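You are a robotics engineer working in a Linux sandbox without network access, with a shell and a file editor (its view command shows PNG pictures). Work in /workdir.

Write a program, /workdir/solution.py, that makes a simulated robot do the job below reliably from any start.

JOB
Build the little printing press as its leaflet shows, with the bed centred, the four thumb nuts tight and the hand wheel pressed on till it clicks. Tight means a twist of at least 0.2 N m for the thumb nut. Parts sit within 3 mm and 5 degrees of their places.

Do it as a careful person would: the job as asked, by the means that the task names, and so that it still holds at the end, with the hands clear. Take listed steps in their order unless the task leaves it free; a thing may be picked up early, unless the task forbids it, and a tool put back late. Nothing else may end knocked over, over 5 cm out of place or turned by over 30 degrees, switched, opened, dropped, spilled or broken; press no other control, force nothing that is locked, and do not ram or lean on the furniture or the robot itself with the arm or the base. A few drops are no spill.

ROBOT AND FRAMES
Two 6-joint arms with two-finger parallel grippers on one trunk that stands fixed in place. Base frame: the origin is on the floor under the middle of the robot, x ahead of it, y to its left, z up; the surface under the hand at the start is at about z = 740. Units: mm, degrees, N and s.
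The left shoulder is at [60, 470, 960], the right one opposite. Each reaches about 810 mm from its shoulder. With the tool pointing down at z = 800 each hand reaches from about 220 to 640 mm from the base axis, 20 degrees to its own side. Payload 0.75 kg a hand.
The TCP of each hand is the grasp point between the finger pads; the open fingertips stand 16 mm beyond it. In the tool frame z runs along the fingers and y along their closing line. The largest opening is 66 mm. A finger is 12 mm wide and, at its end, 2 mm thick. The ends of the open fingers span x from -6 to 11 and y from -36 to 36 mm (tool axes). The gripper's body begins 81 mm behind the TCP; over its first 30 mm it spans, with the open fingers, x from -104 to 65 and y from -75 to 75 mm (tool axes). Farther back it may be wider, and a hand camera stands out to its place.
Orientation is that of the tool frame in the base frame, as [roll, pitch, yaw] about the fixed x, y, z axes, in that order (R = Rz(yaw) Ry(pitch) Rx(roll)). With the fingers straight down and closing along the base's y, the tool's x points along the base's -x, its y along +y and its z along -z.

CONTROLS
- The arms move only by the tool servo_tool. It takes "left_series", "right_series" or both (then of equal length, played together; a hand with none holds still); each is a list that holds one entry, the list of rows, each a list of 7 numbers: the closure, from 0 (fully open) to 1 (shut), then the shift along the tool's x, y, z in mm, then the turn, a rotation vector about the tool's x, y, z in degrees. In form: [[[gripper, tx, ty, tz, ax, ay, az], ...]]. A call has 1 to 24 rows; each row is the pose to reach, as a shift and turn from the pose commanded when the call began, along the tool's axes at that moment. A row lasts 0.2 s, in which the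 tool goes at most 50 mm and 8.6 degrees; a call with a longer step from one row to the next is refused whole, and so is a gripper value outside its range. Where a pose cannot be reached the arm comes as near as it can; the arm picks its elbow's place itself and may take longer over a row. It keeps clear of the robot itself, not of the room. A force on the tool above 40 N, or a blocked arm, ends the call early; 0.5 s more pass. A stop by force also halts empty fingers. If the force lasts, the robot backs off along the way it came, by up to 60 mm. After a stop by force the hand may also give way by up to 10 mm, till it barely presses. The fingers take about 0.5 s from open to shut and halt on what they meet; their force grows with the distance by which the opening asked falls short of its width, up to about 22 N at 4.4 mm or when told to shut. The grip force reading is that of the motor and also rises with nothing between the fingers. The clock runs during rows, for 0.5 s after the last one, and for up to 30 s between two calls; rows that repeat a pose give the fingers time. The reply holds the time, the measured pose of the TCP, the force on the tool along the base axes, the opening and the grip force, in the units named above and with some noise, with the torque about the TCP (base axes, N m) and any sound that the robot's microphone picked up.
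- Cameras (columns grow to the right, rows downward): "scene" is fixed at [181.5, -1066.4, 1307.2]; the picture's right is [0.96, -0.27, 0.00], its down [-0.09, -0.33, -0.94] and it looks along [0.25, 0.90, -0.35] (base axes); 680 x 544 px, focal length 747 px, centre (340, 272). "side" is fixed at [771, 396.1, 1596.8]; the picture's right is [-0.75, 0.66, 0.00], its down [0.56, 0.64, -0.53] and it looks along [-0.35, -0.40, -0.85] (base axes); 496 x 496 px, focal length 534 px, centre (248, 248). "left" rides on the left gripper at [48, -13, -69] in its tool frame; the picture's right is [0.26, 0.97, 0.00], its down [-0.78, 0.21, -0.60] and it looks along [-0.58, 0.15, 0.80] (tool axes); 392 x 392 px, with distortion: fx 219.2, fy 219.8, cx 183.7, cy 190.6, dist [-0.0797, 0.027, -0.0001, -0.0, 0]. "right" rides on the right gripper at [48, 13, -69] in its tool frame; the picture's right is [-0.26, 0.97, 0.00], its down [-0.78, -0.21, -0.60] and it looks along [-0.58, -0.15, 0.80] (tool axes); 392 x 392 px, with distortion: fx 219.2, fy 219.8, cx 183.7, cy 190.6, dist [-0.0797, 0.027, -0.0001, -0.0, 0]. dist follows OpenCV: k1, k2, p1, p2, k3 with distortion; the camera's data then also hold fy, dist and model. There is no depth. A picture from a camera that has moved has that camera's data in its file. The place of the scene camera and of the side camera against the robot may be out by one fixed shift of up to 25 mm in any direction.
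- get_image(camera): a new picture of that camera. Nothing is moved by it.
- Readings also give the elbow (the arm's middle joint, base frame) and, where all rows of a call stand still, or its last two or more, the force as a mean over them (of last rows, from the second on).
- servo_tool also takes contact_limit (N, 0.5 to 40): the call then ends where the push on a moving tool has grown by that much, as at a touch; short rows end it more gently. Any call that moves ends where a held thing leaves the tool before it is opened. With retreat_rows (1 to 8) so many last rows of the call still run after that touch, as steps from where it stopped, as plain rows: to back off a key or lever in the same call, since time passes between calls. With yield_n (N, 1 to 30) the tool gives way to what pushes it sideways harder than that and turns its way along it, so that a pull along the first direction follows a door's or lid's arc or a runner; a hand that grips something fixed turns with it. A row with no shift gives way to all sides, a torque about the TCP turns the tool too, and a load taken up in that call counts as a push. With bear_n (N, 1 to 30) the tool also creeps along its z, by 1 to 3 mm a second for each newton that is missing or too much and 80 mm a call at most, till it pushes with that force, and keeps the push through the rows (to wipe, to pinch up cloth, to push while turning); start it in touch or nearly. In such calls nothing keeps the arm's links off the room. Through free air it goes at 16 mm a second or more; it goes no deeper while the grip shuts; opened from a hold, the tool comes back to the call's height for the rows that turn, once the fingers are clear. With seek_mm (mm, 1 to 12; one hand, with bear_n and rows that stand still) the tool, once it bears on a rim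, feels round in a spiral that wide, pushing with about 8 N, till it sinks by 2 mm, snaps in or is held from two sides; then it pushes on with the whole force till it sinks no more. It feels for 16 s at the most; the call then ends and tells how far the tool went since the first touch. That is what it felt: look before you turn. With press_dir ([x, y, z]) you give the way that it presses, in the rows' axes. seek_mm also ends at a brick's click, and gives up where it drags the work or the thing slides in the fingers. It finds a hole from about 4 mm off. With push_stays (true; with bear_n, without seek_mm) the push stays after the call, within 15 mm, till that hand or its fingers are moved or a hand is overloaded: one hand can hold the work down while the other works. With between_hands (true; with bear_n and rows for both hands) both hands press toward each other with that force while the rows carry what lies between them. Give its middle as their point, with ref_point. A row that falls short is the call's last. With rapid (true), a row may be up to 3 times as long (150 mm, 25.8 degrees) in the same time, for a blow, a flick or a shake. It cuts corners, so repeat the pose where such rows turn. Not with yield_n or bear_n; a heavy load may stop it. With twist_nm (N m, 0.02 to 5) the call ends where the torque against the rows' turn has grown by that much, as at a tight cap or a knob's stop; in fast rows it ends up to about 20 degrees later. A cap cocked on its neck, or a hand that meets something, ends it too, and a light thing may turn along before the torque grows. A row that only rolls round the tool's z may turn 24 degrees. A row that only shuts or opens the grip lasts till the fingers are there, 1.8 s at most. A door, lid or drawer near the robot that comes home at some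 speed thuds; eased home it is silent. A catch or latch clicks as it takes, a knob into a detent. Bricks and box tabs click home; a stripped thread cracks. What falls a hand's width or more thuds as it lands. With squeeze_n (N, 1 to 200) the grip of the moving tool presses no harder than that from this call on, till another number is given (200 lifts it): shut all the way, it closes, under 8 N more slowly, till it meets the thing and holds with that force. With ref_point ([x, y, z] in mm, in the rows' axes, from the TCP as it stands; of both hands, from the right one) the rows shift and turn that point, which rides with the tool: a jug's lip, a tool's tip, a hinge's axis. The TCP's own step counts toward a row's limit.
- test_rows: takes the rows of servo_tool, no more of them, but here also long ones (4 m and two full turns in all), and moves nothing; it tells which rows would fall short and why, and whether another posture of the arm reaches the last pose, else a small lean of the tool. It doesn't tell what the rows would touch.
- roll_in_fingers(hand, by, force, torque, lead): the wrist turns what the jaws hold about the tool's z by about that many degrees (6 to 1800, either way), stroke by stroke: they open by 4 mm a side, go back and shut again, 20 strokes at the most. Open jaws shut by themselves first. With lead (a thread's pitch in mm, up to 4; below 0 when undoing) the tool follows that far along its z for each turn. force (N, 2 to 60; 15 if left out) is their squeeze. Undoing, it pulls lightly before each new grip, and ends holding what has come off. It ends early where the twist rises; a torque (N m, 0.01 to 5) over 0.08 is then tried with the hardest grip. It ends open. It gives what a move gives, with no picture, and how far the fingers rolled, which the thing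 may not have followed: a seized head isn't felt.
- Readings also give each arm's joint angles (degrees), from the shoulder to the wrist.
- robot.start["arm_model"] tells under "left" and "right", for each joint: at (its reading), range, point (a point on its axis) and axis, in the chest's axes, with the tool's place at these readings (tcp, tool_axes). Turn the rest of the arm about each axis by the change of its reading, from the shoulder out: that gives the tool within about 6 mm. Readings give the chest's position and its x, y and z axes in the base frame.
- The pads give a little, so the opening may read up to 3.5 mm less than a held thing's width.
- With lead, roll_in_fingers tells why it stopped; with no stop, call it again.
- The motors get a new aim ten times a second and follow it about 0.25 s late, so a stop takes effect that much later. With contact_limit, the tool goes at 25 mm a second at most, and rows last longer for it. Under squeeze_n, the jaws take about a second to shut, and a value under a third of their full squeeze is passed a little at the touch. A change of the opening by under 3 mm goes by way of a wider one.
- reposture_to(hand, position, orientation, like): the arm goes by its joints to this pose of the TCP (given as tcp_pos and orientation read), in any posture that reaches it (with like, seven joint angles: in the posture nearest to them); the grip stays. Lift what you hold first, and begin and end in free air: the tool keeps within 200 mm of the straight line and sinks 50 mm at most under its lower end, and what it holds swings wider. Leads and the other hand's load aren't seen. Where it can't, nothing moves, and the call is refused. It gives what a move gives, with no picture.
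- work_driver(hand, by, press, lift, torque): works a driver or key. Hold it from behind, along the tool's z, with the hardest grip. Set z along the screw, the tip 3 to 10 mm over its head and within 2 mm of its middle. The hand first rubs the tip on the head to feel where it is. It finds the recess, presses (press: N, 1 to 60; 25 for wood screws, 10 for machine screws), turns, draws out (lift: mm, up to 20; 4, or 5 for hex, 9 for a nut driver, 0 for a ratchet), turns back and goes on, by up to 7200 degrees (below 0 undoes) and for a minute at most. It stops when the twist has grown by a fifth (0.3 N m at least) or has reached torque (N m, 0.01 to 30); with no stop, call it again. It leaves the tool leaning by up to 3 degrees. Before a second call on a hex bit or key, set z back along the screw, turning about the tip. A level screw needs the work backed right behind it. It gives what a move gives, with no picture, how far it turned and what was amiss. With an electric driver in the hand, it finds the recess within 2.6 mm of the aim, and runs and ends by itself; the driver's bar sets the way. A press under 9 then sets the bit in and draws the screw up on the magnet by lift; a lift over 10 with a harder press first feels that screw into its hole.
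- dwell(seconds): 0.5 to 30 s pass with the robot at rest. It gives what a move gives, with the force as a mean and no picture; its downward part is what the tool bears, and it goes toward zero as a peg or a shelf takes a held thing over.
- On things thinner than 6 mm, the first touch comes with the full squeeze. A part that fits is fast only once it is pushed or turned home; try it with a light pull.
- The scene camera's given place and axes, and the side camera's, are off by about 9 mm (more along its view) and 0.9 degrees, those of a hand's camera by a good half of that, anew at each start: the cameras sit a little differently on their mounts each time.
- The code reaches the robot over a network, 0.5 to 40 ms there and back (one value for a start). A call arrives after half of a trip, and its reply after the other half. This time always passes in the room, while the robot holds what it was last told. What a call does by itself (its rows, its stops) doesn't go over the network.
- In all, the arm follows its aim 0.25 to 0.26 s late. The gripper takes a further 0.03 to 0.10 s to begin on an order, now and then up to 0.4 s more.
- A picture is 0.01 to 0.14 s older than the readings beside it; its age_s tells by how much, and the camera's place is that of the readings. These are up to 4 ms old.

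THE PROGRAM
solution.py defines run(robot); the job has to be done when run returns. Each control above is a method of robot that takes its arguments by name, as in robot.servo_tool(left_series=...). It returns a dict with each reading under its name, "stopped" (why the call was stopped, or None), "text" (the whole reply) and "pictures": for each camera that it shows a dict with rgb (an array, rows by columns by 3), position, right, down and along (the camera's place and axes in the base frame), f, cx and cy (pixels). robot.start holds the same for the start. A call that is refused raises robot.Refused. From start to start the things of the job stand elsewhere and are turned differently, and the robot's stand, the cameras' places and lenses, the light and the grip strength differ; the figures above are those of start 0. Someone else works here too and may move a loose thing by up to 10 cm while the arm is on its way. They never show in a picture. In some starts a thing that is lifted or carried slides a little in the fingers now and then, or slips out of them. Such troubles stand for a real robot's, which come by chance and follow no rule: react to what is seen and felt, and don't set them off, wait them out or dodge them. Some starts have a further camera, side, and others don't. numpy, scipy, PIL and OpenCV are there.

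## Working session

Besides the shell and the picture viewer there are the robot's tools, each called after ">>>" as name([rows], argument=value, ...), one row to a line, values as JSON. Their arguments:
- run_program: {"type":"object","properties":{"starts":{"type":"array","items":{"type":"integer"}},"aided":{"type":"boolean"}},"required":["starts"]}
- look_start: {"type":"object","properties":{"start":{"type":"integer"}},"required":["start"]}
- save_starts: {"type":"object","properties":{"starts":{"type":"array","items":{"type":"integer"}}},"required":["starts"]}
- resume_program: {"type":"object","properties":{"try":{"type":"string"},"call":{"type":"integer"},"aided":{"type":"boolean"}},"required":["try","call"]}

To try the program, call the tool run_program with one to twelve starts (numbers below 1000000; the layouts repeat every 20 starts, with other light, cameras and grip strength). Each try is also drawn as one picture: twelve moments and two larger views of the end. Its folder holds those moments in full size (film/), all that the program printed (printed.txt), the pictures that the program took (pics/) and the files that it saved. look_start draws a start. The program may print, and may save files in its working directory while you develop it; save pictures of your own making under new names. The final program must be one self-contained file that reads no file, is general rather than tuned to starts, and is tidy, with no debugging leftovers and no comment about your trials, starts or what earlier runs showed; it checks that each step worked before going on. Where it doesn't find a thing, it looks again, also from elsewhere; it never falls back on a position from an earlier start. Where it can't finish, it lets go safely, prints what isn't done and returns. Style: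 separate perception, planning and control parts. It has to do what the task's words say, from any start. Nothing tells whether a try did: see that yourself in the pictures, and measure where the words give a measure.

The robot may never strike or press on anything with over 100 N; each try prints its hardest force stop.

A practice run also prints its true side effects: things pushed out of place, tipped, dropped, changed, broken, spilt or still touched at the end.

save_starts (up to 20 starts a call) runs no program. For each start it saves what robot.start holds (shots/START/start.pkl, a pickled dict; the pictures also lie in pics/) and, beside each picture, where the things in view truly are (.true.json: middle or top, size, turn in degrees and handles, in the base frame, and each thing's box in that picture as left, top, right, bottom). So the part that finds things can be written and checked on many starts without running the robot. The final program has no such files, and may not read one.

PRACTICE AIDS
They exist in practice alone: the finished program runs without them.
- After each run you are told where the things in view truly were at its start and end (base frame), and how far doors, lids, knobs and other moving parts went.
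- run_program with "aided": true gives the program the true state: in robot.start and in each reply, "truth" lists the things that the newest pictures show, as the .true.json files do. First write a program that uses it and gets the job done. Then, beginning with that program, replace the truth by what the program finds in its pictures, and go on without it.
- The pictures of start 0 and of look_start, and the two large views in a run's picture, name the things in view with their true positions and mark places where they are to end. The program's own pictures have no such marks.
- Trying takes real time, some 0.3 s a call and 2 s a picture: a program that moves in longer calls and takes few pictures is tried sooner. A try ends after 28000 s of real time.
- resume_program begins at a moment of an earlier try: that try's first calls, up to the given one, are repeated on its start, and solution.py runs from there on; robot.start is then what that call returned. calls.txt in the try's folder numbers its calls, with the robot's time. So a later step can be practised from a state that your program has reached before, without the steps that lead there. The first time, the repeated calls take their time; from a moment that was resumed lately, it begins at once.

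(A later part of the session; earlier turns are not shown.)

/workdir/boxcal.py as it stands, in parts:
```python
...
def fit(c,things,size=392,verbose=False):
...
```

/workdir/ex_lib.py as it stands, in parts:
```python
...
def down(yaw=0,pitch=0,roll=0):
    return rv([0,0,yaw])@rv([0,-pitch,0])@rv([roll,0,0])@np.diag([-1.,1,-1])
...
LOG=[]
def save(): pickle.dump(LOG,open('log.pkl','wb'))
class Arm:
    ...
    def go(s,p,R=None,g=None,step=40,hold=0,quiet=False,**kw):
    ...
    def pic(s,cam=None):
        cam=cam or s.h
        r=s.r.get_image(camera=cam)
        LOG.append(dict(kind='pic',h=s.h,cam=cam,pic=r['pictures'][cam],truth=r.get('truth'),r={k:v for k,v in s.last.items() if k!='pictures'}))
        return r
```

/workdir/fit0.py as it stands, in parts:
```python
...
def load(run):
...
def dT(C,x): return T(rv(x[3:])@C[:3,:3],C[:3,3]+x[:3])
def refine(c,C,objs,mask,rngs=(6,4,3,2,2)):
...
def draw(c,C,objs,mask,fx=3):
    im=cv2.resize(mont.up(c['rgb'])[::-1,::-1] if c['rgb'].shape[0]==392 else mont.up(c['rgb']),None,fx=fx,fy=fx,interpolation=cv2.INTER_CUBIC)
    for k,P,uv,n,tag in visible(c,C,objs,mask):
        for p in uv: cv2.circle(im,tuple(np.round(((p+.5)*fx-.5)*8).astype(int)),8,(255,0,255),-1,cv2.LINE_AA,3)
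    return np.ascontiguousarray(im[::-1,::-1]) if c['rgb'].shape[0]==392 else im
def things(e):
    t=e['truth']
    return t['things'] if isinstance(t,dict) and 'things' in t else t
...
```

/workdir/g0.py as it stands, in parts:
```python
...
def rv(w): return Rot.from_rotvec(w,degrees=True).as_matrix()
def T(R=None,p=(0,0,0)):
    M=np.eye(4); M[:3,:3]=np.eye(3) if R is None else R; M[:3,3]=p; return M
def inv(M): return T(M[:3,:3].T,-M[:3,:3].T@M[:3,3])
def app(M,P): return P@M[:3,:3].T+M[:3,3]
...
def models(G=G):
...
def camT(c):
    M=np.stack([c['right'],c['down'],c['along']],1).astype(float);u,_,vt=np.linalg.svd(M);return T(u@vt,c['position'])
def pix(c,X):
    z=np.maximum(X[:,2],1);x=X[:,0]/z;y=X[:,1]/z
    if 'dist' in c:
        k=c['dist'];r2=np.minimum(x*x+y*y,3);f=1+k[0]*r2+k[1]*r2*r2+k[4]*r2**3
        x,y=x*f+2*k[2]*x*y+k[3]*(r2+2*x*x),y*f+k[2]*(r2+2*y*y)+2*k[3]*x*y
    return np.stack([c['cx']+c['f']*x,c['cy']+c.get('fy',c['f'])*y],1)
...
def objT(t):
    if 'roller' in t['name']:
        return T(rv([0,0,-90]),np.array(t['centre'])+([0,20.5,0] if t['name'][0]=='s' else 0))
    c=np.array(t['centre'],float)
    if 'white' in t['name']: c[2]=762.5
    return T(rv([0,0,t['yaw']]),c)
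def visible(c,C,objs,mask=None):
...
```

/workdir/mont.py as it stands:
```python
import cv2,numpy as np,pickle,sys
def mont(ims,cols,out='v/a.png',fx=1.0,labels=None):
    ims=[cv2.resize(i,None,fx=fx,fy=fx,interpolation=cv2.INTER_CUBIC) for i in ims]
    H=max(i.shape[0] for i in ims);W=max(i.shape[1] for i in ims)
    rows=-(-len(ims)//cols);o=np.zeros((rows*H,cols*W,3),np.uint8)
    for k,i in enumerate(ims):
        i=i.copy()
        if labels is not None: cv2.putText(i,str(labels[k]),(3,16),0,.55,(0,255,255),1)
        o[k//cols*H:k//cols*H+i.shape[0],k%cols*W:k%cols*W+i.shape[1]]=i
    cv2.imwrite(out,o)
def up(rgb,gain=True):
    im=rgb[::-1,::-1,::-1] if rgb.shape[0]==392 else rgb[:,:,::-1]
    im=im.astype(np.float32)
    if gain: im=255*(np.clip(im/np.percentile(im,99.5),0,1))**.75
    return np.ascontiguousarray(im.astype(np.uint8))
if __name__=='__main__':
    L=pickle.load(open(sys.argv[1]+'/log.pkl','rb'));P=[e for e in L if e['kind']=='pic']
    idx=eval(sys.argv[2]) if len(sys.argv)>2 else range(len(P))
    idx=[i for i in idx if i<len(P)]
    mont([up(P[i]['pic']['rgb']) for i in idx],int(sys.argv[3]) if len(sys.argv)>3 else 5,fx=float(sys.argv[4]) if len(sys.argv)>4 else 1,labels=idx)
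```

```bash
cd /workdir; cat > fit1.py <<'E'
from fit0 import *
def coarse(c,C0,objs,mask,x0,sig,rs,iters=6,N=300):
    img=c['rgb'].astype(np.float32)
    V=visible(c,dT(C0,x0),objs,mask);W=np.vstack([app(objs[k][1],P) for k,P,*_ in V]);n=np.vstack([v[3] for v in V])
    wt=np.concatenate([np.full(len(v[1]),1/np.sqrt(len(v[1])+30)) for v in V])
    k=rs.choice(len(W),min(400,len(W)),replace=False);W,n,wt=W[k],n[k],wt[k]
    x=np.array(x0,float);cov=np.diag(np.array(sig)**2.)
    for bl in (4,3,2.2,1.6,1.2,1)[:iters]:
        g=np.log(cv2.GaussianBlur(img,(0,0),bl)+10);gx=cv2.Sobel(g,-1,1,0)*bl;gy=cv2.Sobel(g,-1,0,1)*bl
        gx[mask]=0;gy[mask]=0
        X=rs.multivariate_normal(x,cov,N*(4 if bl==4 else 1));uv=np.stack([pix(c,app(inv(dT(C0,y)),W)) for y in X]).astype(np.float32)
        a=cv2.remap(gx,uv[...,0],uv[...,1],1)*n[:,:1]+cv2.remap(gy,uv[...,0],uv[...,1],1)*n[:,1:]
        s=np.minimum(np.linalg.norm(a,axis=2),1.5)@wt
        b=X[np.argsort(-s)[:20]];x=b[:8].mean(0);cov=np.cov(b.T)+.01*np.diag(np.array(sig)**2.)
    return x
if __name__=='__main__':
    L,st,P,masks=load(sys.argv[1]);M=models();rs=np.random.default_rng(0)
    th={}
    for e in P:
        for t in things(e): th[t['name'],tuple(t['centre'])]=t
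    objs=[(M[t['name']],objT(t)) for t in th.values()]
    out=[];prev={'left':np.zeros(6),'right':np.zeros(6)}
    for i,e in enumerate(P):
        c=e['pic'];C0=camT(c);best=None;m=masks[e['cam']]
        for tr in range(3):
            x=coarse(c,C0,objs,m,prev[e['cam']],[5,5,4,1,1,1] if prev[e['cam']].any() else [8,8,5,2,2,2],rs) if tr else prev[e['cam']]
            try: C,(V,tgt,w,res)=refine(c,dT(C0,x),objs,m,(5,4,3,2,2))
            except ValueError: continue
            q=(w*np.exp(-res**2)).mean()
            if best is None or q>best[0]: best=q,C,w,res
        q,C,w,res=best
        y=np.r_[C[:3,3]-C0[:3,3],Rot.from_matrix(C[:3,:3]@C0[:3,:3].T).as_rotvec(degrees=True)]
        if q>.3: prev[e['cam']]=y
        print(i,e['cam'][0],round(q,2),y.round(1),len(w),np.median(np.abs(res[w>.5])).round(2))
        out.append(C)
    pickle.dump((out,list(th.values())),open(sys.argv[1]+'/fit.pkl','wb'))
E
time python3 fit1.py runs/003_start0 > v/o.txt; awk '{printf "%s%s", $0, (NR%2?" | ":"\n")}' v/o.txt; python3 -c "
from fit0 import *
L,st,P,masks=load('runs/003_start0');Cs,th=pickle.load(open('runs/003_start0/fit.pkl','rb'));M=models();objs=[(M[t['name']],objT(t)) for t in th]
mont.mont([draw(P[i]['pic'],Cs[i],objs,masks[P[i]['cam']],2) for i in (5,9,17,22)],2)"
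```

```text
0 r 0.52 [ 4.9 11.7 -0.9  0.2 -0.1 -2.2] 1246 0.51 | 1 r 0.49 [-3.  11.8 -3.2 -0.4 -0.9 -2.3] 1203 0.53
2 r 0.56 [-2.6 13.1 -2.7 -0.1 -0.4 -2.2] 1280 0.47 | 3 r 0.56 [-4.  13.8 -2.6 -0.1 -0.4 -2.2] 1079 0.45
4 r 0.54 [ 1.4 11.8 -3.6  0.3 -0.7 -2. ] 964 0.44 | 5 r 0.52 [-7.6 11.4 -2.7  0.3  0.1 -1.8] 1191 0.47
6 r 0.53 [ 1.9 12.2 -4.3 -0.1 -0.7 -1.9] 604 0.43 | 7 r 0.52 [-8.8  9.6 -2.7 -0.5 -0.1 -1.9] 1349 0.45
8 r 0.53 [ 6.3 10.5 -2.4  0.   1.1 -1.6] 321 0.36 | 9 r 0.52 [-7.   9.8 -2.7 -0.7 -0.3 -2. ] 1024 0.41
10 r 0.54 [-7.9 10.4 -3.2 -0.7 -0.5 -2.1] 995 0.34 | 11 r 0.56 [-10.5   3.6  -3.   -0.6  -0.4  -2.1] 1843 0.44
12 r 0.53 [ 2.  11.4 -4.1 -0.2 -0.6 -2.3] 506 0.33 | 13 r 0.6 [ 9.3  5.5 -4.1 -0.5 -0.7 -2.4] 547 0.27
14 r 0.43 [ 5.5 17.2 -0.8 -2.   1.  -2.3] 644 0.65 | 15 r 0.47 [ 2.8 12.  -0.4 -0.3  0.1 -2.2] 405 0.39
16 r 0.45 [ 0.9 16.7 -2.  -0.7 -0.9 -2.4] 351 0.34 | 17 r 0.39 [-9.1 15.1 -1.2 -2.2 -0.1 -3.2] 420 0.6
18 r 0.5 [-8.8  4.7 -3.7 -0.2  0.7 -2. ] 822 0.42 | 19 r 0.49 [-2.2 14.1 -2.1 -0.1  0.1 -2. ] 814 0.52
20 r 0.53 [-2.4 13.5 -0.3  0.9  0.3 -2. ] 825 0.46 | 21 r 0.51 [-1.1 13.8 -0.4  0.7 -0.3 -2.1] 894 0.42
22 r 0.56 [-5.6 13.3 -2.9  0.1 -0.5 -2.4] 1108 0.37 | 23 r 0.63 [-6.1 12.6 -2.9  0.1 -0.8 -2.5] 1600 0.37
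24 r 0.51 [ 0.3 14.5 -1.6 -0.5 -0.5 -2.2] 1160 0.45 | 25 l 0.63 [-7.2  0.8  4.3  1.7  1.8  1.7] 1196 0.32
26 l 0.64 [-6.6  1.8  8.4  1.6  2.1  1.5] 1113 0.31 | 27 l 0.56 [-6.9  2.3  4.6  1.6  1.7  1.9] 997 0.37
28 l 0.67 [-5.7 -2.2  4.3  1.5  1.8  2. ] 706 0.29 | 29 l 0.57 [-7.6 11.4  1.8  1.   2.4  1.7] 1641 0.45
30 l 0.64 [-8.6 -2.   6.4  1.3  2.1  2. ] 412 0.2 | 31 l 0.54 [-3.7 12.9  5.7  0.7  2.1  1.9] 1963 0.43
32 l 0.61 [-7.3  0.8  5.7  1.   2.1  1.9] 518 0.29 | 33 l 0.54 [-8.4 -0.5  5.3  0.6  1.9  1.9] 274 0.24
34 l 0.54 [-9.4  6.6  2.5  0.4  2.5  1.2] 292 0.4 | 35 l 0.53 [-2.5 13.4  4.8  0.3  1.8  1.6] 1403 0.47
36 l 0.67 [-10.   -0.1   5.3   0.3   1.7   1.4] 282 0.22 | 37 l 0.56 [-7.   6.5  6.7  0.9  2.3  1.4] 540 0.35
38 l 0.57 [-7.5  0.6  2.8  0.9  2.5  1.4] 699 0.37 | 39 l 0.55 [-8.7  3.5  3.1  1.   2.4  1.5] 663 0.44
40 l 0.47 [-7.7 12.1  2.   0.9  1.8  1.6] 941 0.59 | 41 l 0.54 [-7.4  3.6  4.   1.   2.2  1.4] 886 0.4
42 l 0.57 [-6.2  1.6  4.9  1.5  1.9  1.5] 976 0.4 | 43 l 0.52 [-5.9  1.4  4.7  1.8  2.1  1.8] 582 0.37
44 l 0.55 [-6.8  7.1  5.7  1.6  1.7  1.5] 1813 0.44 | 45 l 0.6 [-6.3  8.8  5.1  1.8  1.4  1.5] 2098 0.37
46 l 0.64 [-7.9  0.9  6.   1.8  2.   1.7] 1209 0.29 | 
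real	3m2.293s
user	2m34.459s
sys	0m4.139s
```

View /workdir/v/a.png

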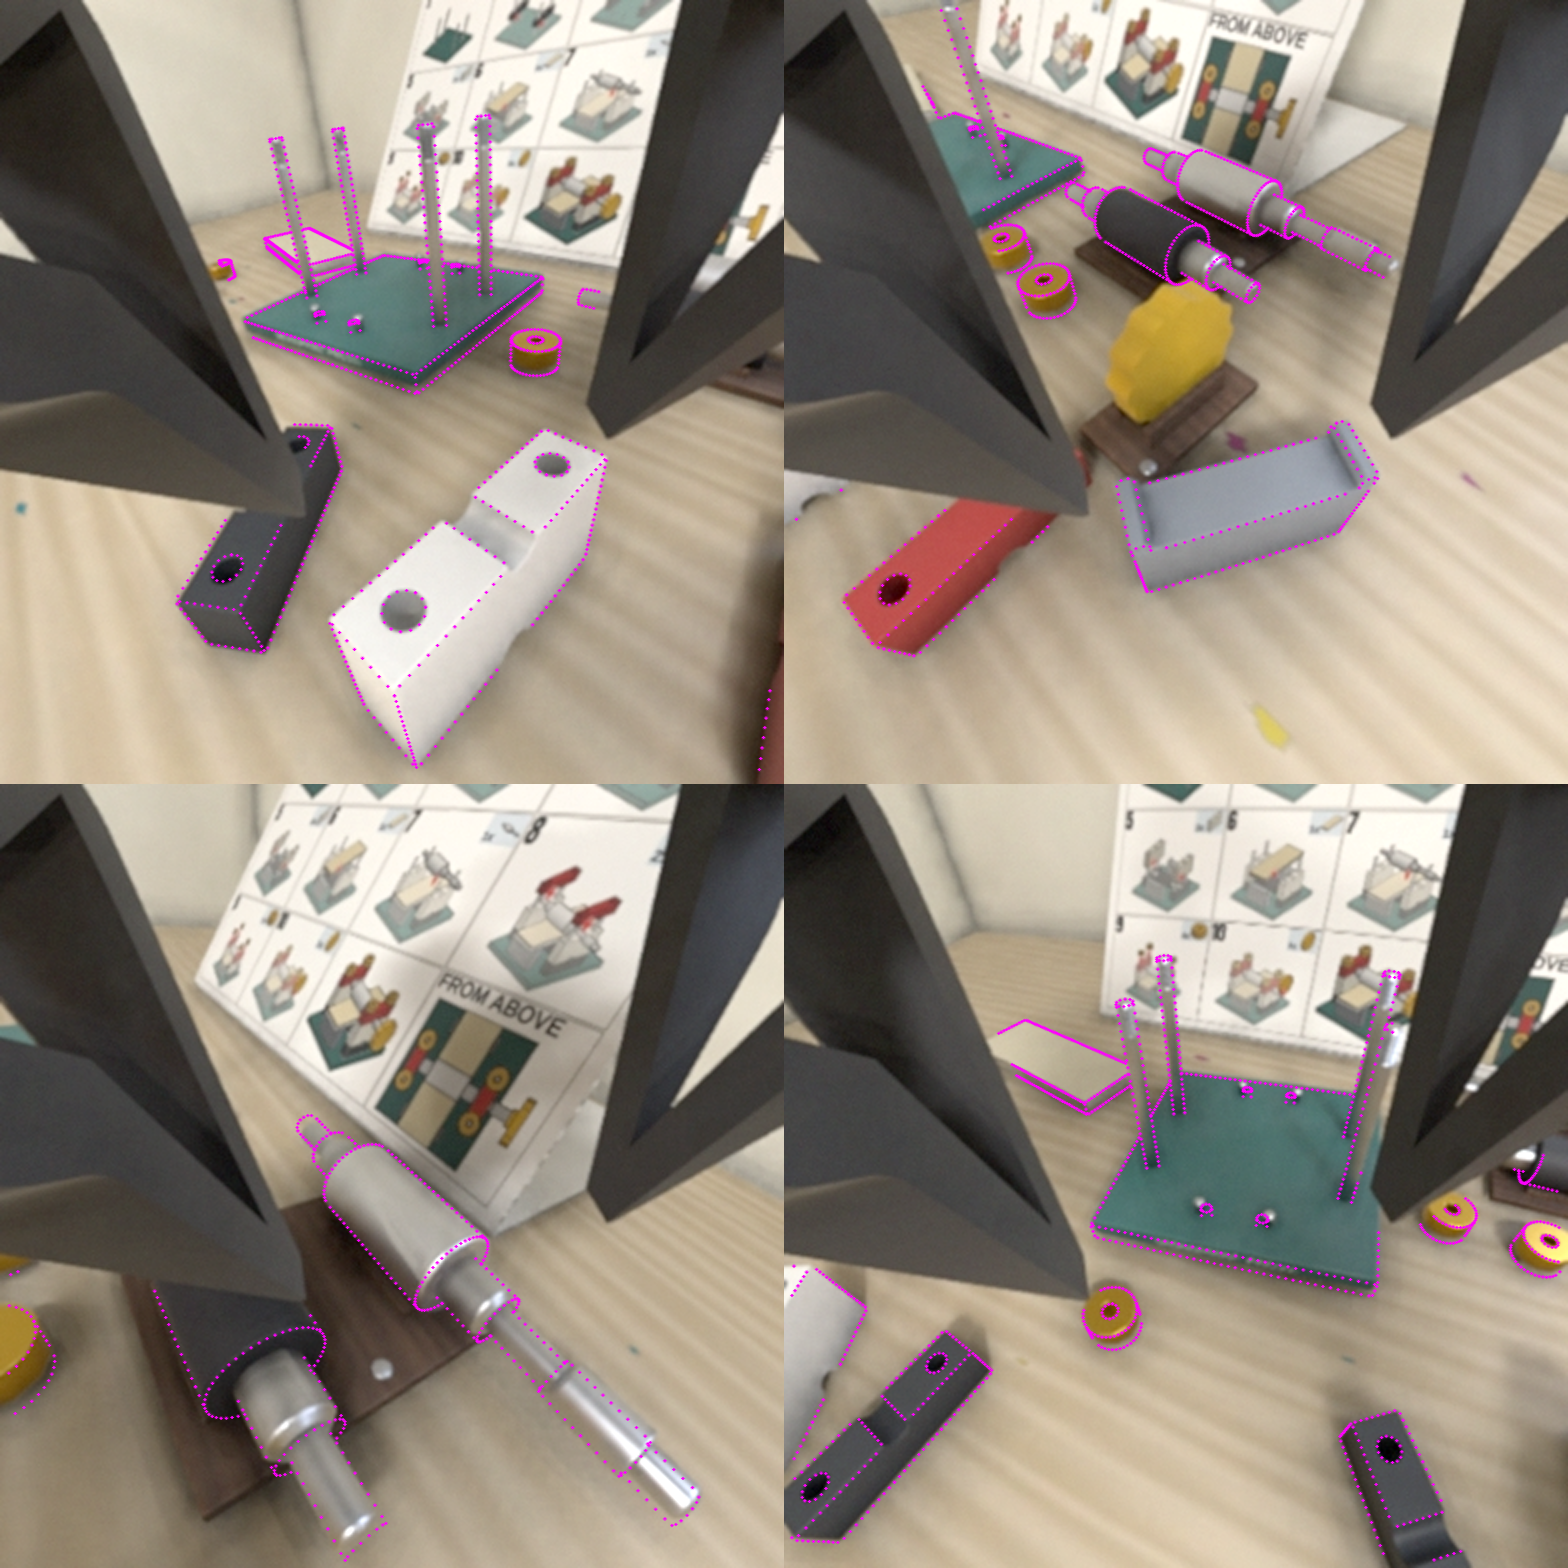

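```bash
cd /workdir; cat > errm.py <<'E'
from fit0 import *
def Rrpy(a): return Rot.from_euler('xyz',a,degrees=True).as_matrix()
def fk(am,q):
    M=np.eye(4);ax=[];pt=[]
    for i in range(7):
        a=np.array(am['axis'][i]);p=np.array(am['point'][i])+[0,0,960]
        if not a.any(): continue
        ax.append(M[:3,:3]@a);pt.append(app(M,p))
        R=rv(a*(q[i]-am['at'][i]));M=M@T(R,p-R@p)
    return M@T(np.array(am['tool_axes']).T,np.array(am['tcp'])+[0,0,960]),np.array(ax),np.array(pt)
def analyse(st,P,Cs,skip=()):
  for h in('right','left'):
    D=[]
    for i,(e,C) in enumerate(zip(P,Cs)):
        if e['cam']!=h or i in skip or C is None: continue
        r=e['r'];F,ax,pt=fk(st['arm_model'][h],r[h+'_joint angles']);C0=camT(e['pic']);Tt=T(Rrpy(r[h+'_orientation']),r[h+'_tcp_pos'])
        y=np.r_[C[:3,3]-C0[:3,3],Rot.from_matrix(C[:3,:3]@C0[:3,:3].T).as_rotvec(degrees=True)]
        c=C0[:3,3];k=np.pi/180
        J=np.vstack([np.cross(ax,c-pt).T*k,ax.T]);R=Tt[:3,:3]
        Mt=np.block([[R,np.zeros((3,3))],[np.zeros((3,3)),R]])
        tau=np.array([sum(m*np.cross(x-pt[j],[0,0,-1])@ax[j] for m,x,l in((.8,(pt[1]+pt[2])/2,1),(.6,pt[3],2),(.9,pt[4]+.4*(F[:3,3]-pt[4]),4)) if l>=j) for j in range(5)]+[0])/100
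        W=np.eye(6);W[:3,3:]=np.cross(np.eye(3),c-Tt[:3,3]).T*k
        D.append((i,y,J,Mt,J*tau,W,(F[:3,3]-Tt[:3,3])))
    print(h,'fk-vs-read',np.abs([d[6] for d in D]).max(0).round(2))
    w=np.array([1,1,1,4,4,4.])
    for name,f in(('joint+mount',lambda d:np.hstack([d[2],d[3]])),('joint+mount+sag',lambda d:np.hstack([d[2],d[3],d[4][:,1:5]])),('world+mount',lambda d:np.hstack([d[5],d[3]])),('joint+mount+sag+world',lambda d:np.hstack([d[2],d[3],d[4][:,1:5],d[5]]))):
        A=np.vstack([f(d)*w[:,None] for d in D]);b=np.concatenate([d[1]*w for d in D])
        x=least_squares(lambda x:np.r_[A@x-b,x*.05],np.zeros(A.shape[1]),loss='soft_l1').x;r=(A@x-b).reshape(-1,6)/w
        print(' ',name,x.round(2),'\n     mad',(1.48*np.median(np.abs(r),0)).round(2))
if __name__=='__main__':
    np.set_printoptions(suppress=True,linewidth=200)
    L,st,P,masks=load(sys.argv[1]);Cs,th=pickle.load(open(sys.argv[1]+'/fit.pkl','rb'))
    analyse(st,P,Cs,(14,17))
E
python3 errm.py runs/003_start0
```

```text
right fk-vs-read [0.72 0.55 0.82]
  joint+mount [ 0.44  0.22 -0.26 -0.76 -0.27  5.84 -1.51  5.72  2.11 -0.21  0.06 -3.02] 
     mad [1.06 1.23 0.78 0.3  0.22 0.09]
  joint+mount+sag [ 0.44 -0.17  0.29 -0.74 -0.22  5.18 -1.7   6.21  2.38 -0.19  0.07 -2.35  0.04 -0.15  0.64 -0.31] 
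     mad [0.97 1.03 0.58 0.26 0.26 0.09]
  world+mount [ 0.02  2.36  0.61 -0.4  -0.55 -0.62 -2.58  9.26  3.46 -0.26 -0.02  1.57] 
     mad [0.78 1.24 0.7  0.39 0.22 0.2 ]
  joint+mount+sag+world [ 0.32  0.49 -0.28 -0.95 -0.34  3.38 -2.07  6.73  4.15 -0.17  0.09 -1.25  0.01 -0.1  -0.02  0.   -2.91  0.51  3.05  0.13  0.25 -0.62] 
     mad [0.9  0.99 0.53 0.28 0.25 0.06]
left fk-vs-read [0.52 0.77 0.78]
  joint+mount [ -0.56   0.4   -0.66   0.52   2.39 -15.12   4.28 -15.38  -4.2   -0.29   0.12 -16.1 ] 
     mad [0.66 1.61 0.5  0.16 0.19 0.11]
  joint+mount+sag [ -0.54   1.02  -0.99   0.54   2.27 -13.27   4.76 -13.65  -5.36  -0.28   0.07 -14.27  -0.06   0.09   3.77   0.28] 
     mad [0.7  1.44 0.66 0.12 0.24 0.11]
  world+mount [-0.27  5.65 -1.22  1.1   2.12 -0.55  9.27 -4.39 -4.62 -0.28 -0.14 -2.19] 
     mad [0.91 1.38 0.94 0.42 0.23 0.3 ]
  joint+mount+sag+world [-0.16  0.85 -0.26  0.8   1.69 -2.59  9.17 -6.34 -1.64 -0.16 -0.01 -4.22 -0.07  0.14  5.18  0.83  6.71  2.28  6.29  0.25 -0.22 -0.33] 
     mad [0.56 0.8  0.63 0.16 0.14 0.09]
```

```bash
cd /workdir
cat ex_lib.py > solution.py; cat >> solution.py <<'E'
def run(robot):
    LOG.append(dict(kind='start',r=robot.start))
    L=Arm(robot,'left');R=Arm(robot,'right')
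    L.go([250,300,900],down(-20,-25),quiet=True)
    R.go([250,-350,900],down(20,-25),quiet=True)
    for A,s in((L,1),(R,-1)):
        A.go([270,s*300,880],down(0,-20),quiet=True)
        for g in (0,.35,.7,1):
            A.go(A.p,g=g,hold=4,quiet=True);A.pic()
        A.go(A.p,g=0,hold=3,quiet=True)
    if abs(robot.start['left_tcp_pos'][0]-313.5)<.2:
        R.go([330,-60,900],down(90,30),quiet=True)
        L.go([330,110,880],down(0),quiet=True);R.pic()
        L.go([330,110,880],down(-90),quiet=True);R.pic()
        L.go([330,110,880],down(-90),g=.7,hold=3,quiet=True);R.pic()
        L.go([330,110,880],down(-45),quiet=True);R.pic()
        R.go([330,-60,920],down(90,55),quiet=True);R.pic()
        L.go([330,110,880],down(0),quiet=True);R.pic()
        L.go([330,110,880],down(-90),quiet=True);R.pic()
        R.go([270,-300,950],down(0),quiet=True)
        L.go([330,60,900],down(0))
        for ax in range(3):
            for d in [1]*7+[-1]*9+[1]*2:
                p=L.p.copy();p[ax]+=d;L.go(p)
        print(robot.dwell(seconds=3)['text'])
    save()
E
```

```text
(no output)
```

>>> run_program(starts=[0,1,2,3])

```text
start 0: the program ran to its end; ended at 90 s after 94 calls; force stops 0; side effects: none; picture: runs/004_start0/film.png
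truly, at the start (base frame, mm): press base middle [568.0, 43.0, 801.0], turned -83.0 degrees; black saddle block middle [352.0, 134.0, 752.0], turned -99.0 degrees; white spacer block middle [348.0, 201.0, 762.0], turned -64.0 degrees; red clamp block middle [459.0, 213.0, 751.0], turned -86.0 degrees; bed rest middle [361.0, 318.0, 763.0], turned -7.0 degrees; black saddle block middle [398.0, -75.0, 752.0], turned -55.0 degrees; white spacer block middle [422.0, -150.0, 762.0], turned -91.0 degrees; red clamp block middle [464.0, -225.0, 751.0], turned -85.0 degrees; bed rest middle [527.0, -287.0, 763.0], turned -30.0 degrees; black roller middle [614.0, -150.0, 762.0], turned 180.0 degrees; silver roller middle [678.0, -171.0, 762.0], turned 180.0 degrees; press bed middle [628.0, 251.0, 746.0], turned -16.0 degrees; thumb nut middle [435.0, 73.0, 747.0], turned 68.0 degrees; thumb nut middle [533.0, 273.0, 747.0], turned 91.0 degrees; thumb nut middle [561.0, -79.0, 747.0], turned 84.0 degrees; thumb nut middle [556.0, -130.0, 747.0], turned 108.0 degrees
truly, at the end (base frame, mm): press base middle [568.0, 43.0, 801.0], turned -83.0 degrees; black saddle block middle [352.0, 134.0, 752.0], turned -99.0 degrees; white spacer block middle [348.0, 201.0, 762.0], turned -64.0 degrees; red clamp block middle [459.0, 213.0, 751.0], turned -86.0 degrees; bed rest middle [361.0, 318.0, 763.0], turned -7.0 degrees; black saddle block middle [398.0, -75.0, 752.0], turned -55.0 degrees; white spacer block middle [422.0, -150.0, 762.0], turned -91.0 degrees; red clamp block middle [464.0, -225.0, 751.0], turned -85.0 degrees; bed rest middle [527.0, -287.0, 763.0], turned -30.0 degrees; black roller middle [614.0, -150.0, 762.0], turned 180.0 degrees; silver roller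 middle [678.0, -171.0, 762.0], turned 180.0 degrees; press bed middle [628.0, 251.0, 746.0], turned -16.0 degrees; thumb nut middle [435.0, 73.0, 747.0], turned 68.0 degrees; thumb nut middle [533.0, 273.0, 747.0], turned 91.0 degrees; thumb nut middle [561.0, -79.0, 747.0], turned 84.0 degrees; thumb nut middle [556.0, -130.0, 747.0], turned 108.0 degrees
.5 -0.6] [ 0.2 -0.2 -0.2] F [-6.9, 11.3, -2.6] w 20.3 
l [330.  59. 900.] err [ 0.2  1.4 -0.6] [ 0.2 -0.2 -0.2] F [-2.1, 4.7, -1.0] w 20.3 
l [330.  60. 900.] err [ 0.2  0.4 -0.5] [ 0.2 -0.2 -0.2] F [-3.1, 3.7, 0.2] w 20.3 
l [330.  60. 901.] err [ 0.2  0.3 -1.5] [ 0.2 -0.2 -0.2] F [-3.3, 5.3, -2.5] w 20.3 
l [330.  60. 902.] err [ 0.   0.8 -1.7] [ 0.3 -0.1 -0.2] F [-5.6, 8.4, -3.1] w 20.3 
l [330.  60. 903.] err [-0.2  1.1 -2.6] [ 0.4 -0.  -0.2] F [-3.4, 4.1, -3.1] w 20.3 
l [330.  60. 904.] err [-0.2  1.2 -3.5] [ 0.4 -0.  -0.2] F [-4.4, 6.0, -3.1] w 20.3 
l [330.  60. 905.] err [-0.4  1.4 -4.5] [ 0.5  0.1 -0.2] F [-3.7, 6.7, -3.4] w 20.3 
l [330.  60. 906.] err [-0.6  1.7 -5.3] [ 0.6  0.1 -0.2] F [-1.1, 4.2, -4.1] w 20.3 
l [330.  60. 907.] err [-0.1  1.4 -4.6] [ 0.6  0.1 -0.2] F [-5.0, 8.4, -3.6] w 20.3 
l [330.  60. 906.] err [-0.1  1.3 -3.5] [ 0.6  0.1 -0.2] F [1.0, -0.8, -0.6] w 20.3 
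l [330.  60. 905.] err [ 0.2  0.9 -2.4] [ 0.5 -0.  -0.2] F [1.8, -2.7, 1.0] w 20.3 
l [330.  60. 904.] err [ 0.2  0.5 -1.5] [ 0.4 -0.  -0.2] F [0.3, -0.7, 1.1] w 20.3 
l [330.  60. 903.] err [ 0.6 -0.1 -0.4] [ 0.2 -0.1 -0.2] F [2.9, -4.1, 2.7] w 20.3 
l [330.  60. 902.] err [ 0.6 -0.1  0.5] [ 0.2 -0.1 -0.2] F [2.4, -3.7, 1.6] w 20.3 
l [330.  60. 901.] err [ 0.9 -0.6  1.4] [ 0.1 -0.2 -0.2] F [3.2, -4.5, 3.5] w 20.3 
l [330.  60. 900.] err [ 0.9 -0.7  1.7] [-0.  -0.3 -0.2] F [3.6, -5.2, 3.8] w 20.3 
l [330.  60. 899.] err [ 0.9 -0.6  2.6] [-0.  -0.3 -0.2] F [-1.2, 1.0, 3.2] w 20.3 
l [330.  60. 898.] err [ 1.  -1.   3.2] [-0.1 -0.3 -0.2] F [2.7, -4.4, 3.4] w 20.3 
l [330.  60. 899.] err [ 0.9 -0.6  1.6] [-0.1 -0.3 -0.2] F [3.3, -5.1, 3.3] w 20.3 
l [330.  60. 900.] err [ 0.9 -0.5  0.5] [-0.1 -0.3 -0.2] F [0.2, 0.4, 0.3] w 20.3 
clock: 90.0
left_tcp_pos: [330.7, 59.6, 900.3]
left_orientation: [180.0, 0.3, 179.8]
left_force: [-0.1, 1.3, 0.1]
left_mean force: [-0.4, 0.82, 0.28]
left_moment: [-0.16, -0.15, -0.02]
left_gripper_width: 20.3
left_gripper_force: 0.0
left_joint angles: [56.7, 30.7, 0.0, 76.3, -0.2, 72.9, 56.5]
left_elbow: [171.8, 300.1, 1186.8]
right_tcp_pos: [269.3, -299.0, 950.4]
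right_orientation: [179.8, 0.0, -179.9]
right_force: [1.4, 1.0, -1.4]
right_mean force: [1.17, 0.97, -0.86]
right_moment: [0.02, 0.0, 0.03]
right_gripper_width: 65.9
right_gripper_force: 0.1
right_joint angles: [39.2, -12.6, 0.0, 125.3, 0.2, 67.2, 39.0]
right_elbow: [56.3, -474.7, 1266.4]
chest position: [-0.0, 0.0, 960.2]
chest axes: [[1.0, 0.0, 0.0], [0.0, 1.0, 0.0], [0.0, 0.0, 1.0]]

start 1: the program ran to its end; ended at 24 s after 22 calls; force stops 0; side effects: none; picture: runs/004_start1/film.png
truly, at the start (base frame, mm): press base middle [563.0, 63.0, 801.0], turned -91.0 degrees; black saddle block middle [353.0, 65.0, 752.0], turned -72.0 degrees; white spacer block middle [408.0, 132.0, 762.0], turned -85.0 degrees; red clamp block middle [505.0, 323.0, 751.0], turned -95.0 degrees; bed rest middle [418.0, 233.0, 763.0], turned -6.0 degrees; black saddle block middle [367.0, -62.0, 752.0], turned -89.0 degrees; white spacer block middle [469.0, -133.0, 762.0], turned -105.0 degrees; red clamp block middle [387.0, -202.0, 751.0], turned -106.0 degrees; bed rest middle [481.0, -316.0, 763.0], turned -26.0 degrees; black roller middle [614.0, -150.0, 762.0], turned 180.0 degrees; silver roller middle [678.0, -171.0, 762.0], turned 180.0 degrees; press bed middle [630.0, 266.0, 746.0], turned 7.0 degrees; thumb nut middle [534.0, 192.0, 747.0], turned 95.0 degrees; thumb nut middle [552.0, 265.0, 747.0], turned 70.0 degrees; thumb nut middle [554.0, -60.0, 747.0], turned 105.0 degrees; thumb nut middle [553.0, -186.0, 747.0], turned 99.0 degrees
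truly, at the end (base frame, mm): press base middle [563.0, 63.0, 801.0], turned -91.0 degrees; black saddle block middle [353.0, 65.0, 752.0], turned -72.0 degrees; white spacer block middle [408.0, 132.0, 762.0], turned -85.0 degrees; red clamp block middle [505.0, 323.0, 751.0], turned -95.0 degrees; bed rest middle [418.0, 233.0, 763.0], turned -6.0 degrees; black saddle block middle [367.0, -62.0, 752.0], turned -89.0 degrees; white spacer block middle [469.0, -133.0, 762.0], turned -105.0 degrees; red clamp block middle [387.0, -202.0, 751.0], turned -106.0 degrees; bed rest middle [481.0, -316.0, 763.0], turned -26.0 degrees; black roller middle [614.0, -150.0, 762.0], turned 180.0 degrees; silver roller middle [678.0, -171.0, 762.0], turned 180.0 degrees; press bed middle [630.0, 266.0, 746.0], turned 7.0 degrees; thumb nut middle [534.0, 192.0, 747.0], turned 95.0 degrees; thumb nut middle [552.0, 265.0, 747.0], turned 70.0 degrees; thumb nut middle [554.0, -60.0, 747.0], turned 105.0 degrees; thumb nut middle [553.0, -186.0, 747.0], turned 99.0 degrees

start 2: the program ran to its end; ended at 23 s after 22 calls; force stops 0; side effects: none; picture: runs/004_start2/film.png
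truly, at the start (base frame, mm): press base middle [560.0, 57.0, 801.0], turned -82.0 degrees; black saddle block middle [445.0, 231.0, 752.0], turned -84.0 degrees; white spacer block middle [410.0, 116.0, 762.0], turned -102.0 degrees; red clamp block middle [477.0, 339.0, 751.0], turned -119.0 degrees; bed rest middle [368.0, 354.0, 763.0], turned 17.0 degrees; black saddle block middle [358.0, 55.0, 752.0], turned -74.0 degrees; white spacer block middle [447.0, -156.0, 762.0], turned -96.0 degrees; red clamp block middle [447.0, -99.0, 751.0], turned -103.0 degrees; bed rest middle [515.0, -274.0, 763.0], turned -21.0 degrees; black roller middle [614.0, -150.0, 762.0], turned 180.0 degrees; silver roller middle [678.0, -171.0, 762.0], turned 180.0 degrees; press bed middle [658.0, 262.0, 746.0], turned -4.0 degrees; thumb nut middle [567.0, 191.0, 747.0], turned 126.0 degrees; thumb nut middle [584.0, 266.0, 747.0], turned 58.0 degrees; thumb nut middle [434.0, 30.0, 747.0], turned 68.0 degrees; thumb nut middle [553.0, -104.0, 747.0], turned 94.0 degrees
truly, at the end (base frame, mm): press base middle [560.0, 57.0, 801.0], turned -82.0 degrees; black saddle block middle [445.0, 231.0, 752.0], turned -84.0 degrees; white spacer block middle [410.0, 116.0, 762.0], turned -102.0 degrees; red clamp block middle [477.0, 339.0, 751.0], turned -119.0 degrees; bed rest middle [368.0, 354.0, 763.0], turned 17.0 degrees; black saddle block middle [358.0, 55.0, 752.0], turned -74.0 degrees; white spacer block middle [447.0, -156.0, 762.0], turned -96.0 degrees; red clamp block middle [447.0, -99.0, 751.0], turned -103.0 degrees; bed rest middle [515.0, -274.0, 763.0], turned -21.0 degrees; black roller middle [614.0, -150.0, 762.0], turned 180.0 degrees; silver roller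 middle [678.0, -171.0, 762.0], turned 180.0 degrees; press bed middle [658.0, 262.0, 746.0], turned -4.0 degrees; thumb nut middle [567.0, 191.0, 747.0], turned 126.0 degrees; thumb nut middle [584.0, 266.0, 747.0], turned 58.0 degrees; thumb nut middle [434.0, 30.0, 747.0], turned 68.0 degrees; thumb nut middle [553.0, -104.0, 747.0], turned 94.0 degrees

start 3: the program ran to its end; ended at 23 s after 22 calls; force stops 0; side effects: none; picture: runs/004_start3/film.png
truly, at the start (base frame, mm): press base middle [554.0, 59.0, 801.0], turned -79.0 degrees; black saddle block middle [379.0, 181.0, 752.0], turned -81.0 degrees; white spacer block middle [424.0, 236.0, 762.0], turned -92.0 degrees; red clamp block middle [376.0, 316.0, 751.0], turned -93.0 degrees; bed rest middle [403.0, 384.0, 763.0], turned -39.0 degrees; black saddle block middle [376.0, -54.0, 752.0], turned -73.0 degrees; white spacer block middle [436.0, -154.0, 762.0], turned -74.0 degrees; red clamp block middle [452.0, -210.0, 751.0], turned -93.0 degrees; bed rest middle [538.0, -305.0, 763.0], turned -19.0 degrees; black roller middle [614.0, -150.0, 762.0], turned 180.0 degrees; silver roller middle [678.0, -171.0, 762.0], turned 180.0 degrees; press bed middle [643.0, 281.0, 746.0], turned -15.0 degrees; thumb nut middle [556.0, 197.0, 747.0], turned 61.0 degrees; thumb nut middle [531.0, 247.0, 747.0], turned 99.0 degrees; thumb nut middle [564.0, -66.0, 747.0], turned 87.0 degrees; thumb nut middle [528.0, -158.0, 747.0], turned 88.0 degrees
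truly, at the end (base frame, mm): press base middle [554.0, 59.0, 801.0], turned -79.0 degrees; black saddle block middle [379.0, 181.0, 752.0], turned -81.0 degrees; white spacer block middle [424.0, 236.0, 762.0], turned -92.0 degrees; red clamp block middle [376.0, 316.0, 751.0], turned -93.0 degrees; bed rest middle [403.0, 384.0, 763.0], turned -39.0 degrees; black saddle block middle [376.0, -54.0, 752.0], turned -73.0 degrees; white spacer block middle [436.0, -154.0, 762.0], turned -74.0 degrees; red clamp block middle [452.0, -210.0, 751.0], turned -93.0 degrees; bed rest middle [538.0, -305.0, 763.0], turned -19.0 degrees; black roller middle [614.0, -150.0, 762.0], turned 180.0 degrees; silver roller middle [678.0, -171.0, 762.0], turned 180.0 degrees; press bed middle [643.0, 281.0, 746.0], turned -15.0 degrees; thumb nut middle [556.0, 197.0, 747.0], turned 61.0 degrees; thumb nut middle [531.0, 247.0, 747.0], turned 99.0 degrees; thumb nut middle [564.0, -66.0, 747.0], turned 87.0 degrees; thumb nut middle [528.0, -158.0, 747.0], turned 88.0 degrees
```

```bash
cd /workdir; ls runs
```

```text
002_start0
003_start0
004_start0
004_start1
004_start2
004_start3
```

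```bash
cd /workdir; head -38 runs/004_start0/printed.txt | cut -c3-75 | awk '{printf "%s%s", $0, (NR%2?" | ":"\n")}'; python3 mont.py runs/004_start0 "[0,2,3,7,8,9,10,11,12,13,14,4]" 4 1.25
```

```text
[330.  60. 900.] err [0.8 1.4 0.8] [ 0.1 -0.  -0.3] F [-7.0, 12.3, -1.7]  | [331.  60. 900.] err [-0.4  1.2  0.9] [ 0.2 -0.1 -0.1] F [-5.6, 8.5, 0.3]
[332.  60. 900.] err [-1.2  1.   0.4] [ 0.2 -0.1 -0.1] F [-9.0, 12.8, -0. | [333.  60. 900.] err [-1.7  0.1  1. ] [ 0.1 -0.2 -0.1] F [-8.2, 12.9, -1.
[334.  60. 900.] err [-1.9  0.2  1.4] [ 0.1 -0.2 -0.1] F [-9.3, 12.9, -1. | [335.  60. 900.] err [-2.1 -0.3  1.1] [ 0.1 -0.2 -0.1] F [-9.8, 13.2, -2.
[336.  60. 900.] err [-2.2  0.2  1.4] [ 0.1 -0.2 -0.1] F [-9.0, 12.7, -1. | [337.  60. 900.] err [-1.9  0.5  1.6] [ 0.1 -0.2 -0.1] F [-8.1, 12.7, -1.
[336.  60. 900.] err [-0.9  0.4  1.4] [ 0.1 -0.2 -0.1] F [-9.0, 12.2, -1. | [335.  60. 900.] err [0.2 0.4 1.4] [ 0.1 -0.2 -0.1] F [-4.1, 6.7, -0.1] w
[334.  60. 900.] err [1.2 0.3 1.4] [ 0.1 -0.2 -0.1] F [-1.8, 2.1, 1.6] w  | [333.  60. 900.] err [2.  0.1 1.4] [ 0.1 -0.2 -0.1] F [0.3, 1.0, 2.4] w 2
[332.  60. 900.] err [ 1.9 -0.5  1.5] [ 0.1 -0.2 -0.1] F [3.7, -4.7, 3.7] | [331.  60. 900.] err [ 2.3 -0.2  0.2] [ 0.2 -0.1 -0.1] F [4.5, -7.5, 3.0]
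[330.  60. 900.] err [ 2.1 -0.6 -0.1] [ 0.3 -0.1 -0.1] F [6.6, -7.5, 2.7] | [329.  60. 900.] err [ 2.4  0.  -2.4] [ 0.4 -0.1 -0.2] F [5.8, -8.8, 1.9]
[328.  60. 900.] err [ 1.6  0.6 -4. ] [ 0.6  0.1 -0.2] F [7.8, -11.3, 0.4 | [329.  60. 900.] err [ 0.6  0.5 -4. ] [ 0.5 -0.  -0.2] F [3.4, -5.5, 0.0]
[330.  60. 900.] err [-0.4  0.5 -4. ] [ 0.5 -0.  -0.2] F [2.7, -3.9, -0.6 | [330.  61. 900.] err [-0.4 -0.5 -4. ] [ 0.5 -0.  -0.2] F [1.5, -3.2, -1.1
[330.  62. 900.] err [-0.3 -1.4 -3.9] [ 0.5 -0.  -0.2] F [4.8, -8.4, 0.1] | [330.  63. 900.] err [-0.2 -0.9 -4.8] [ 0.7  0.1 -0.2] F [9.0, -13.3, -0.
[330.  64. 900.] err [-0.7 -0.5 -6.5] [ 0.9  0.3 -0.2] F [9.3, -14.4, -1. | [330.  65. 900.] err [-0.4  0.  -8.1] [ 1.   0.4 -0.1] F [10.5, -15.2, -1
[330.  66. 900.] err [-0.4 -0.6 -7.7] [ 1.   0.3 -0.1] F [10.9, -16.2, -1 | [330.  67. 900.] err [-0.4  0.1 -8.3] [ 1.   0.4 -0.1] F [9.9, -15.7, -1.
[330.  66. 900.] err [-0.4  1.2 -8.2] [ 1.   0.4 -0.1] F [6.1, -10.5, -2. | [330.  65. 900.] err [-0.4  2.2 -8.1] [ 1.   0.4 -0.1] F [0.1, 0.1, -4.8]
[330.  64. 900.] err [ 0.1  2.5 -7.2] [ 0.9  0.3 -0.1] F [-2.7, 3.6, -6.2 | [330.  63. 900.] err [ 0.2  3.4 -7. ] [ 0.9  0.3 -0.1] F [-1.4, 2.0, -4.4
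[330.  62. 900.] err [ 0.   3.4 -6.2] [ 0.8  0.2 -0.2] F [-3.5, 6.1, -4.2 | [330.  61. 900.] err [ 0.7  3.  -3.7] [ 0.5  0.1 -0.2] F [-5.0, 7.5, -3.9
[330.  60. 900.] err [ 1.2  3.2 -2.9] [ 0.4 -0.  -0.2] F [-6.0, 9.5, -2.7 | [330.  59. 900.] err [ 0.5  2.4 -1.4] [ 0.2 -0.1 -0.2] F [-6.4, 10.6, -2.
[330.  58. 900.] err [ 0.2  2.5 -0.6] [ 0.2 -0.2 -0.2] F [-6.9, 11.3, -2. | [330.  59. 900.] err [ 0.2  1.4 -0.6] [ 0.2 -0.2 -0.2] F [-2.1, 4.7, -1.0
[330.  60. 900.] err [ 0.2  0.4 -0.5] [ 0.2 -0.2 -0.2] F [-3.1, 3.7, 0.2] | [330.  60. 901.] err [ 0.2  0.3 -1.5] [ 0.2 -0.2 -0.2] F [-3.3, 5.3, -2.5
```

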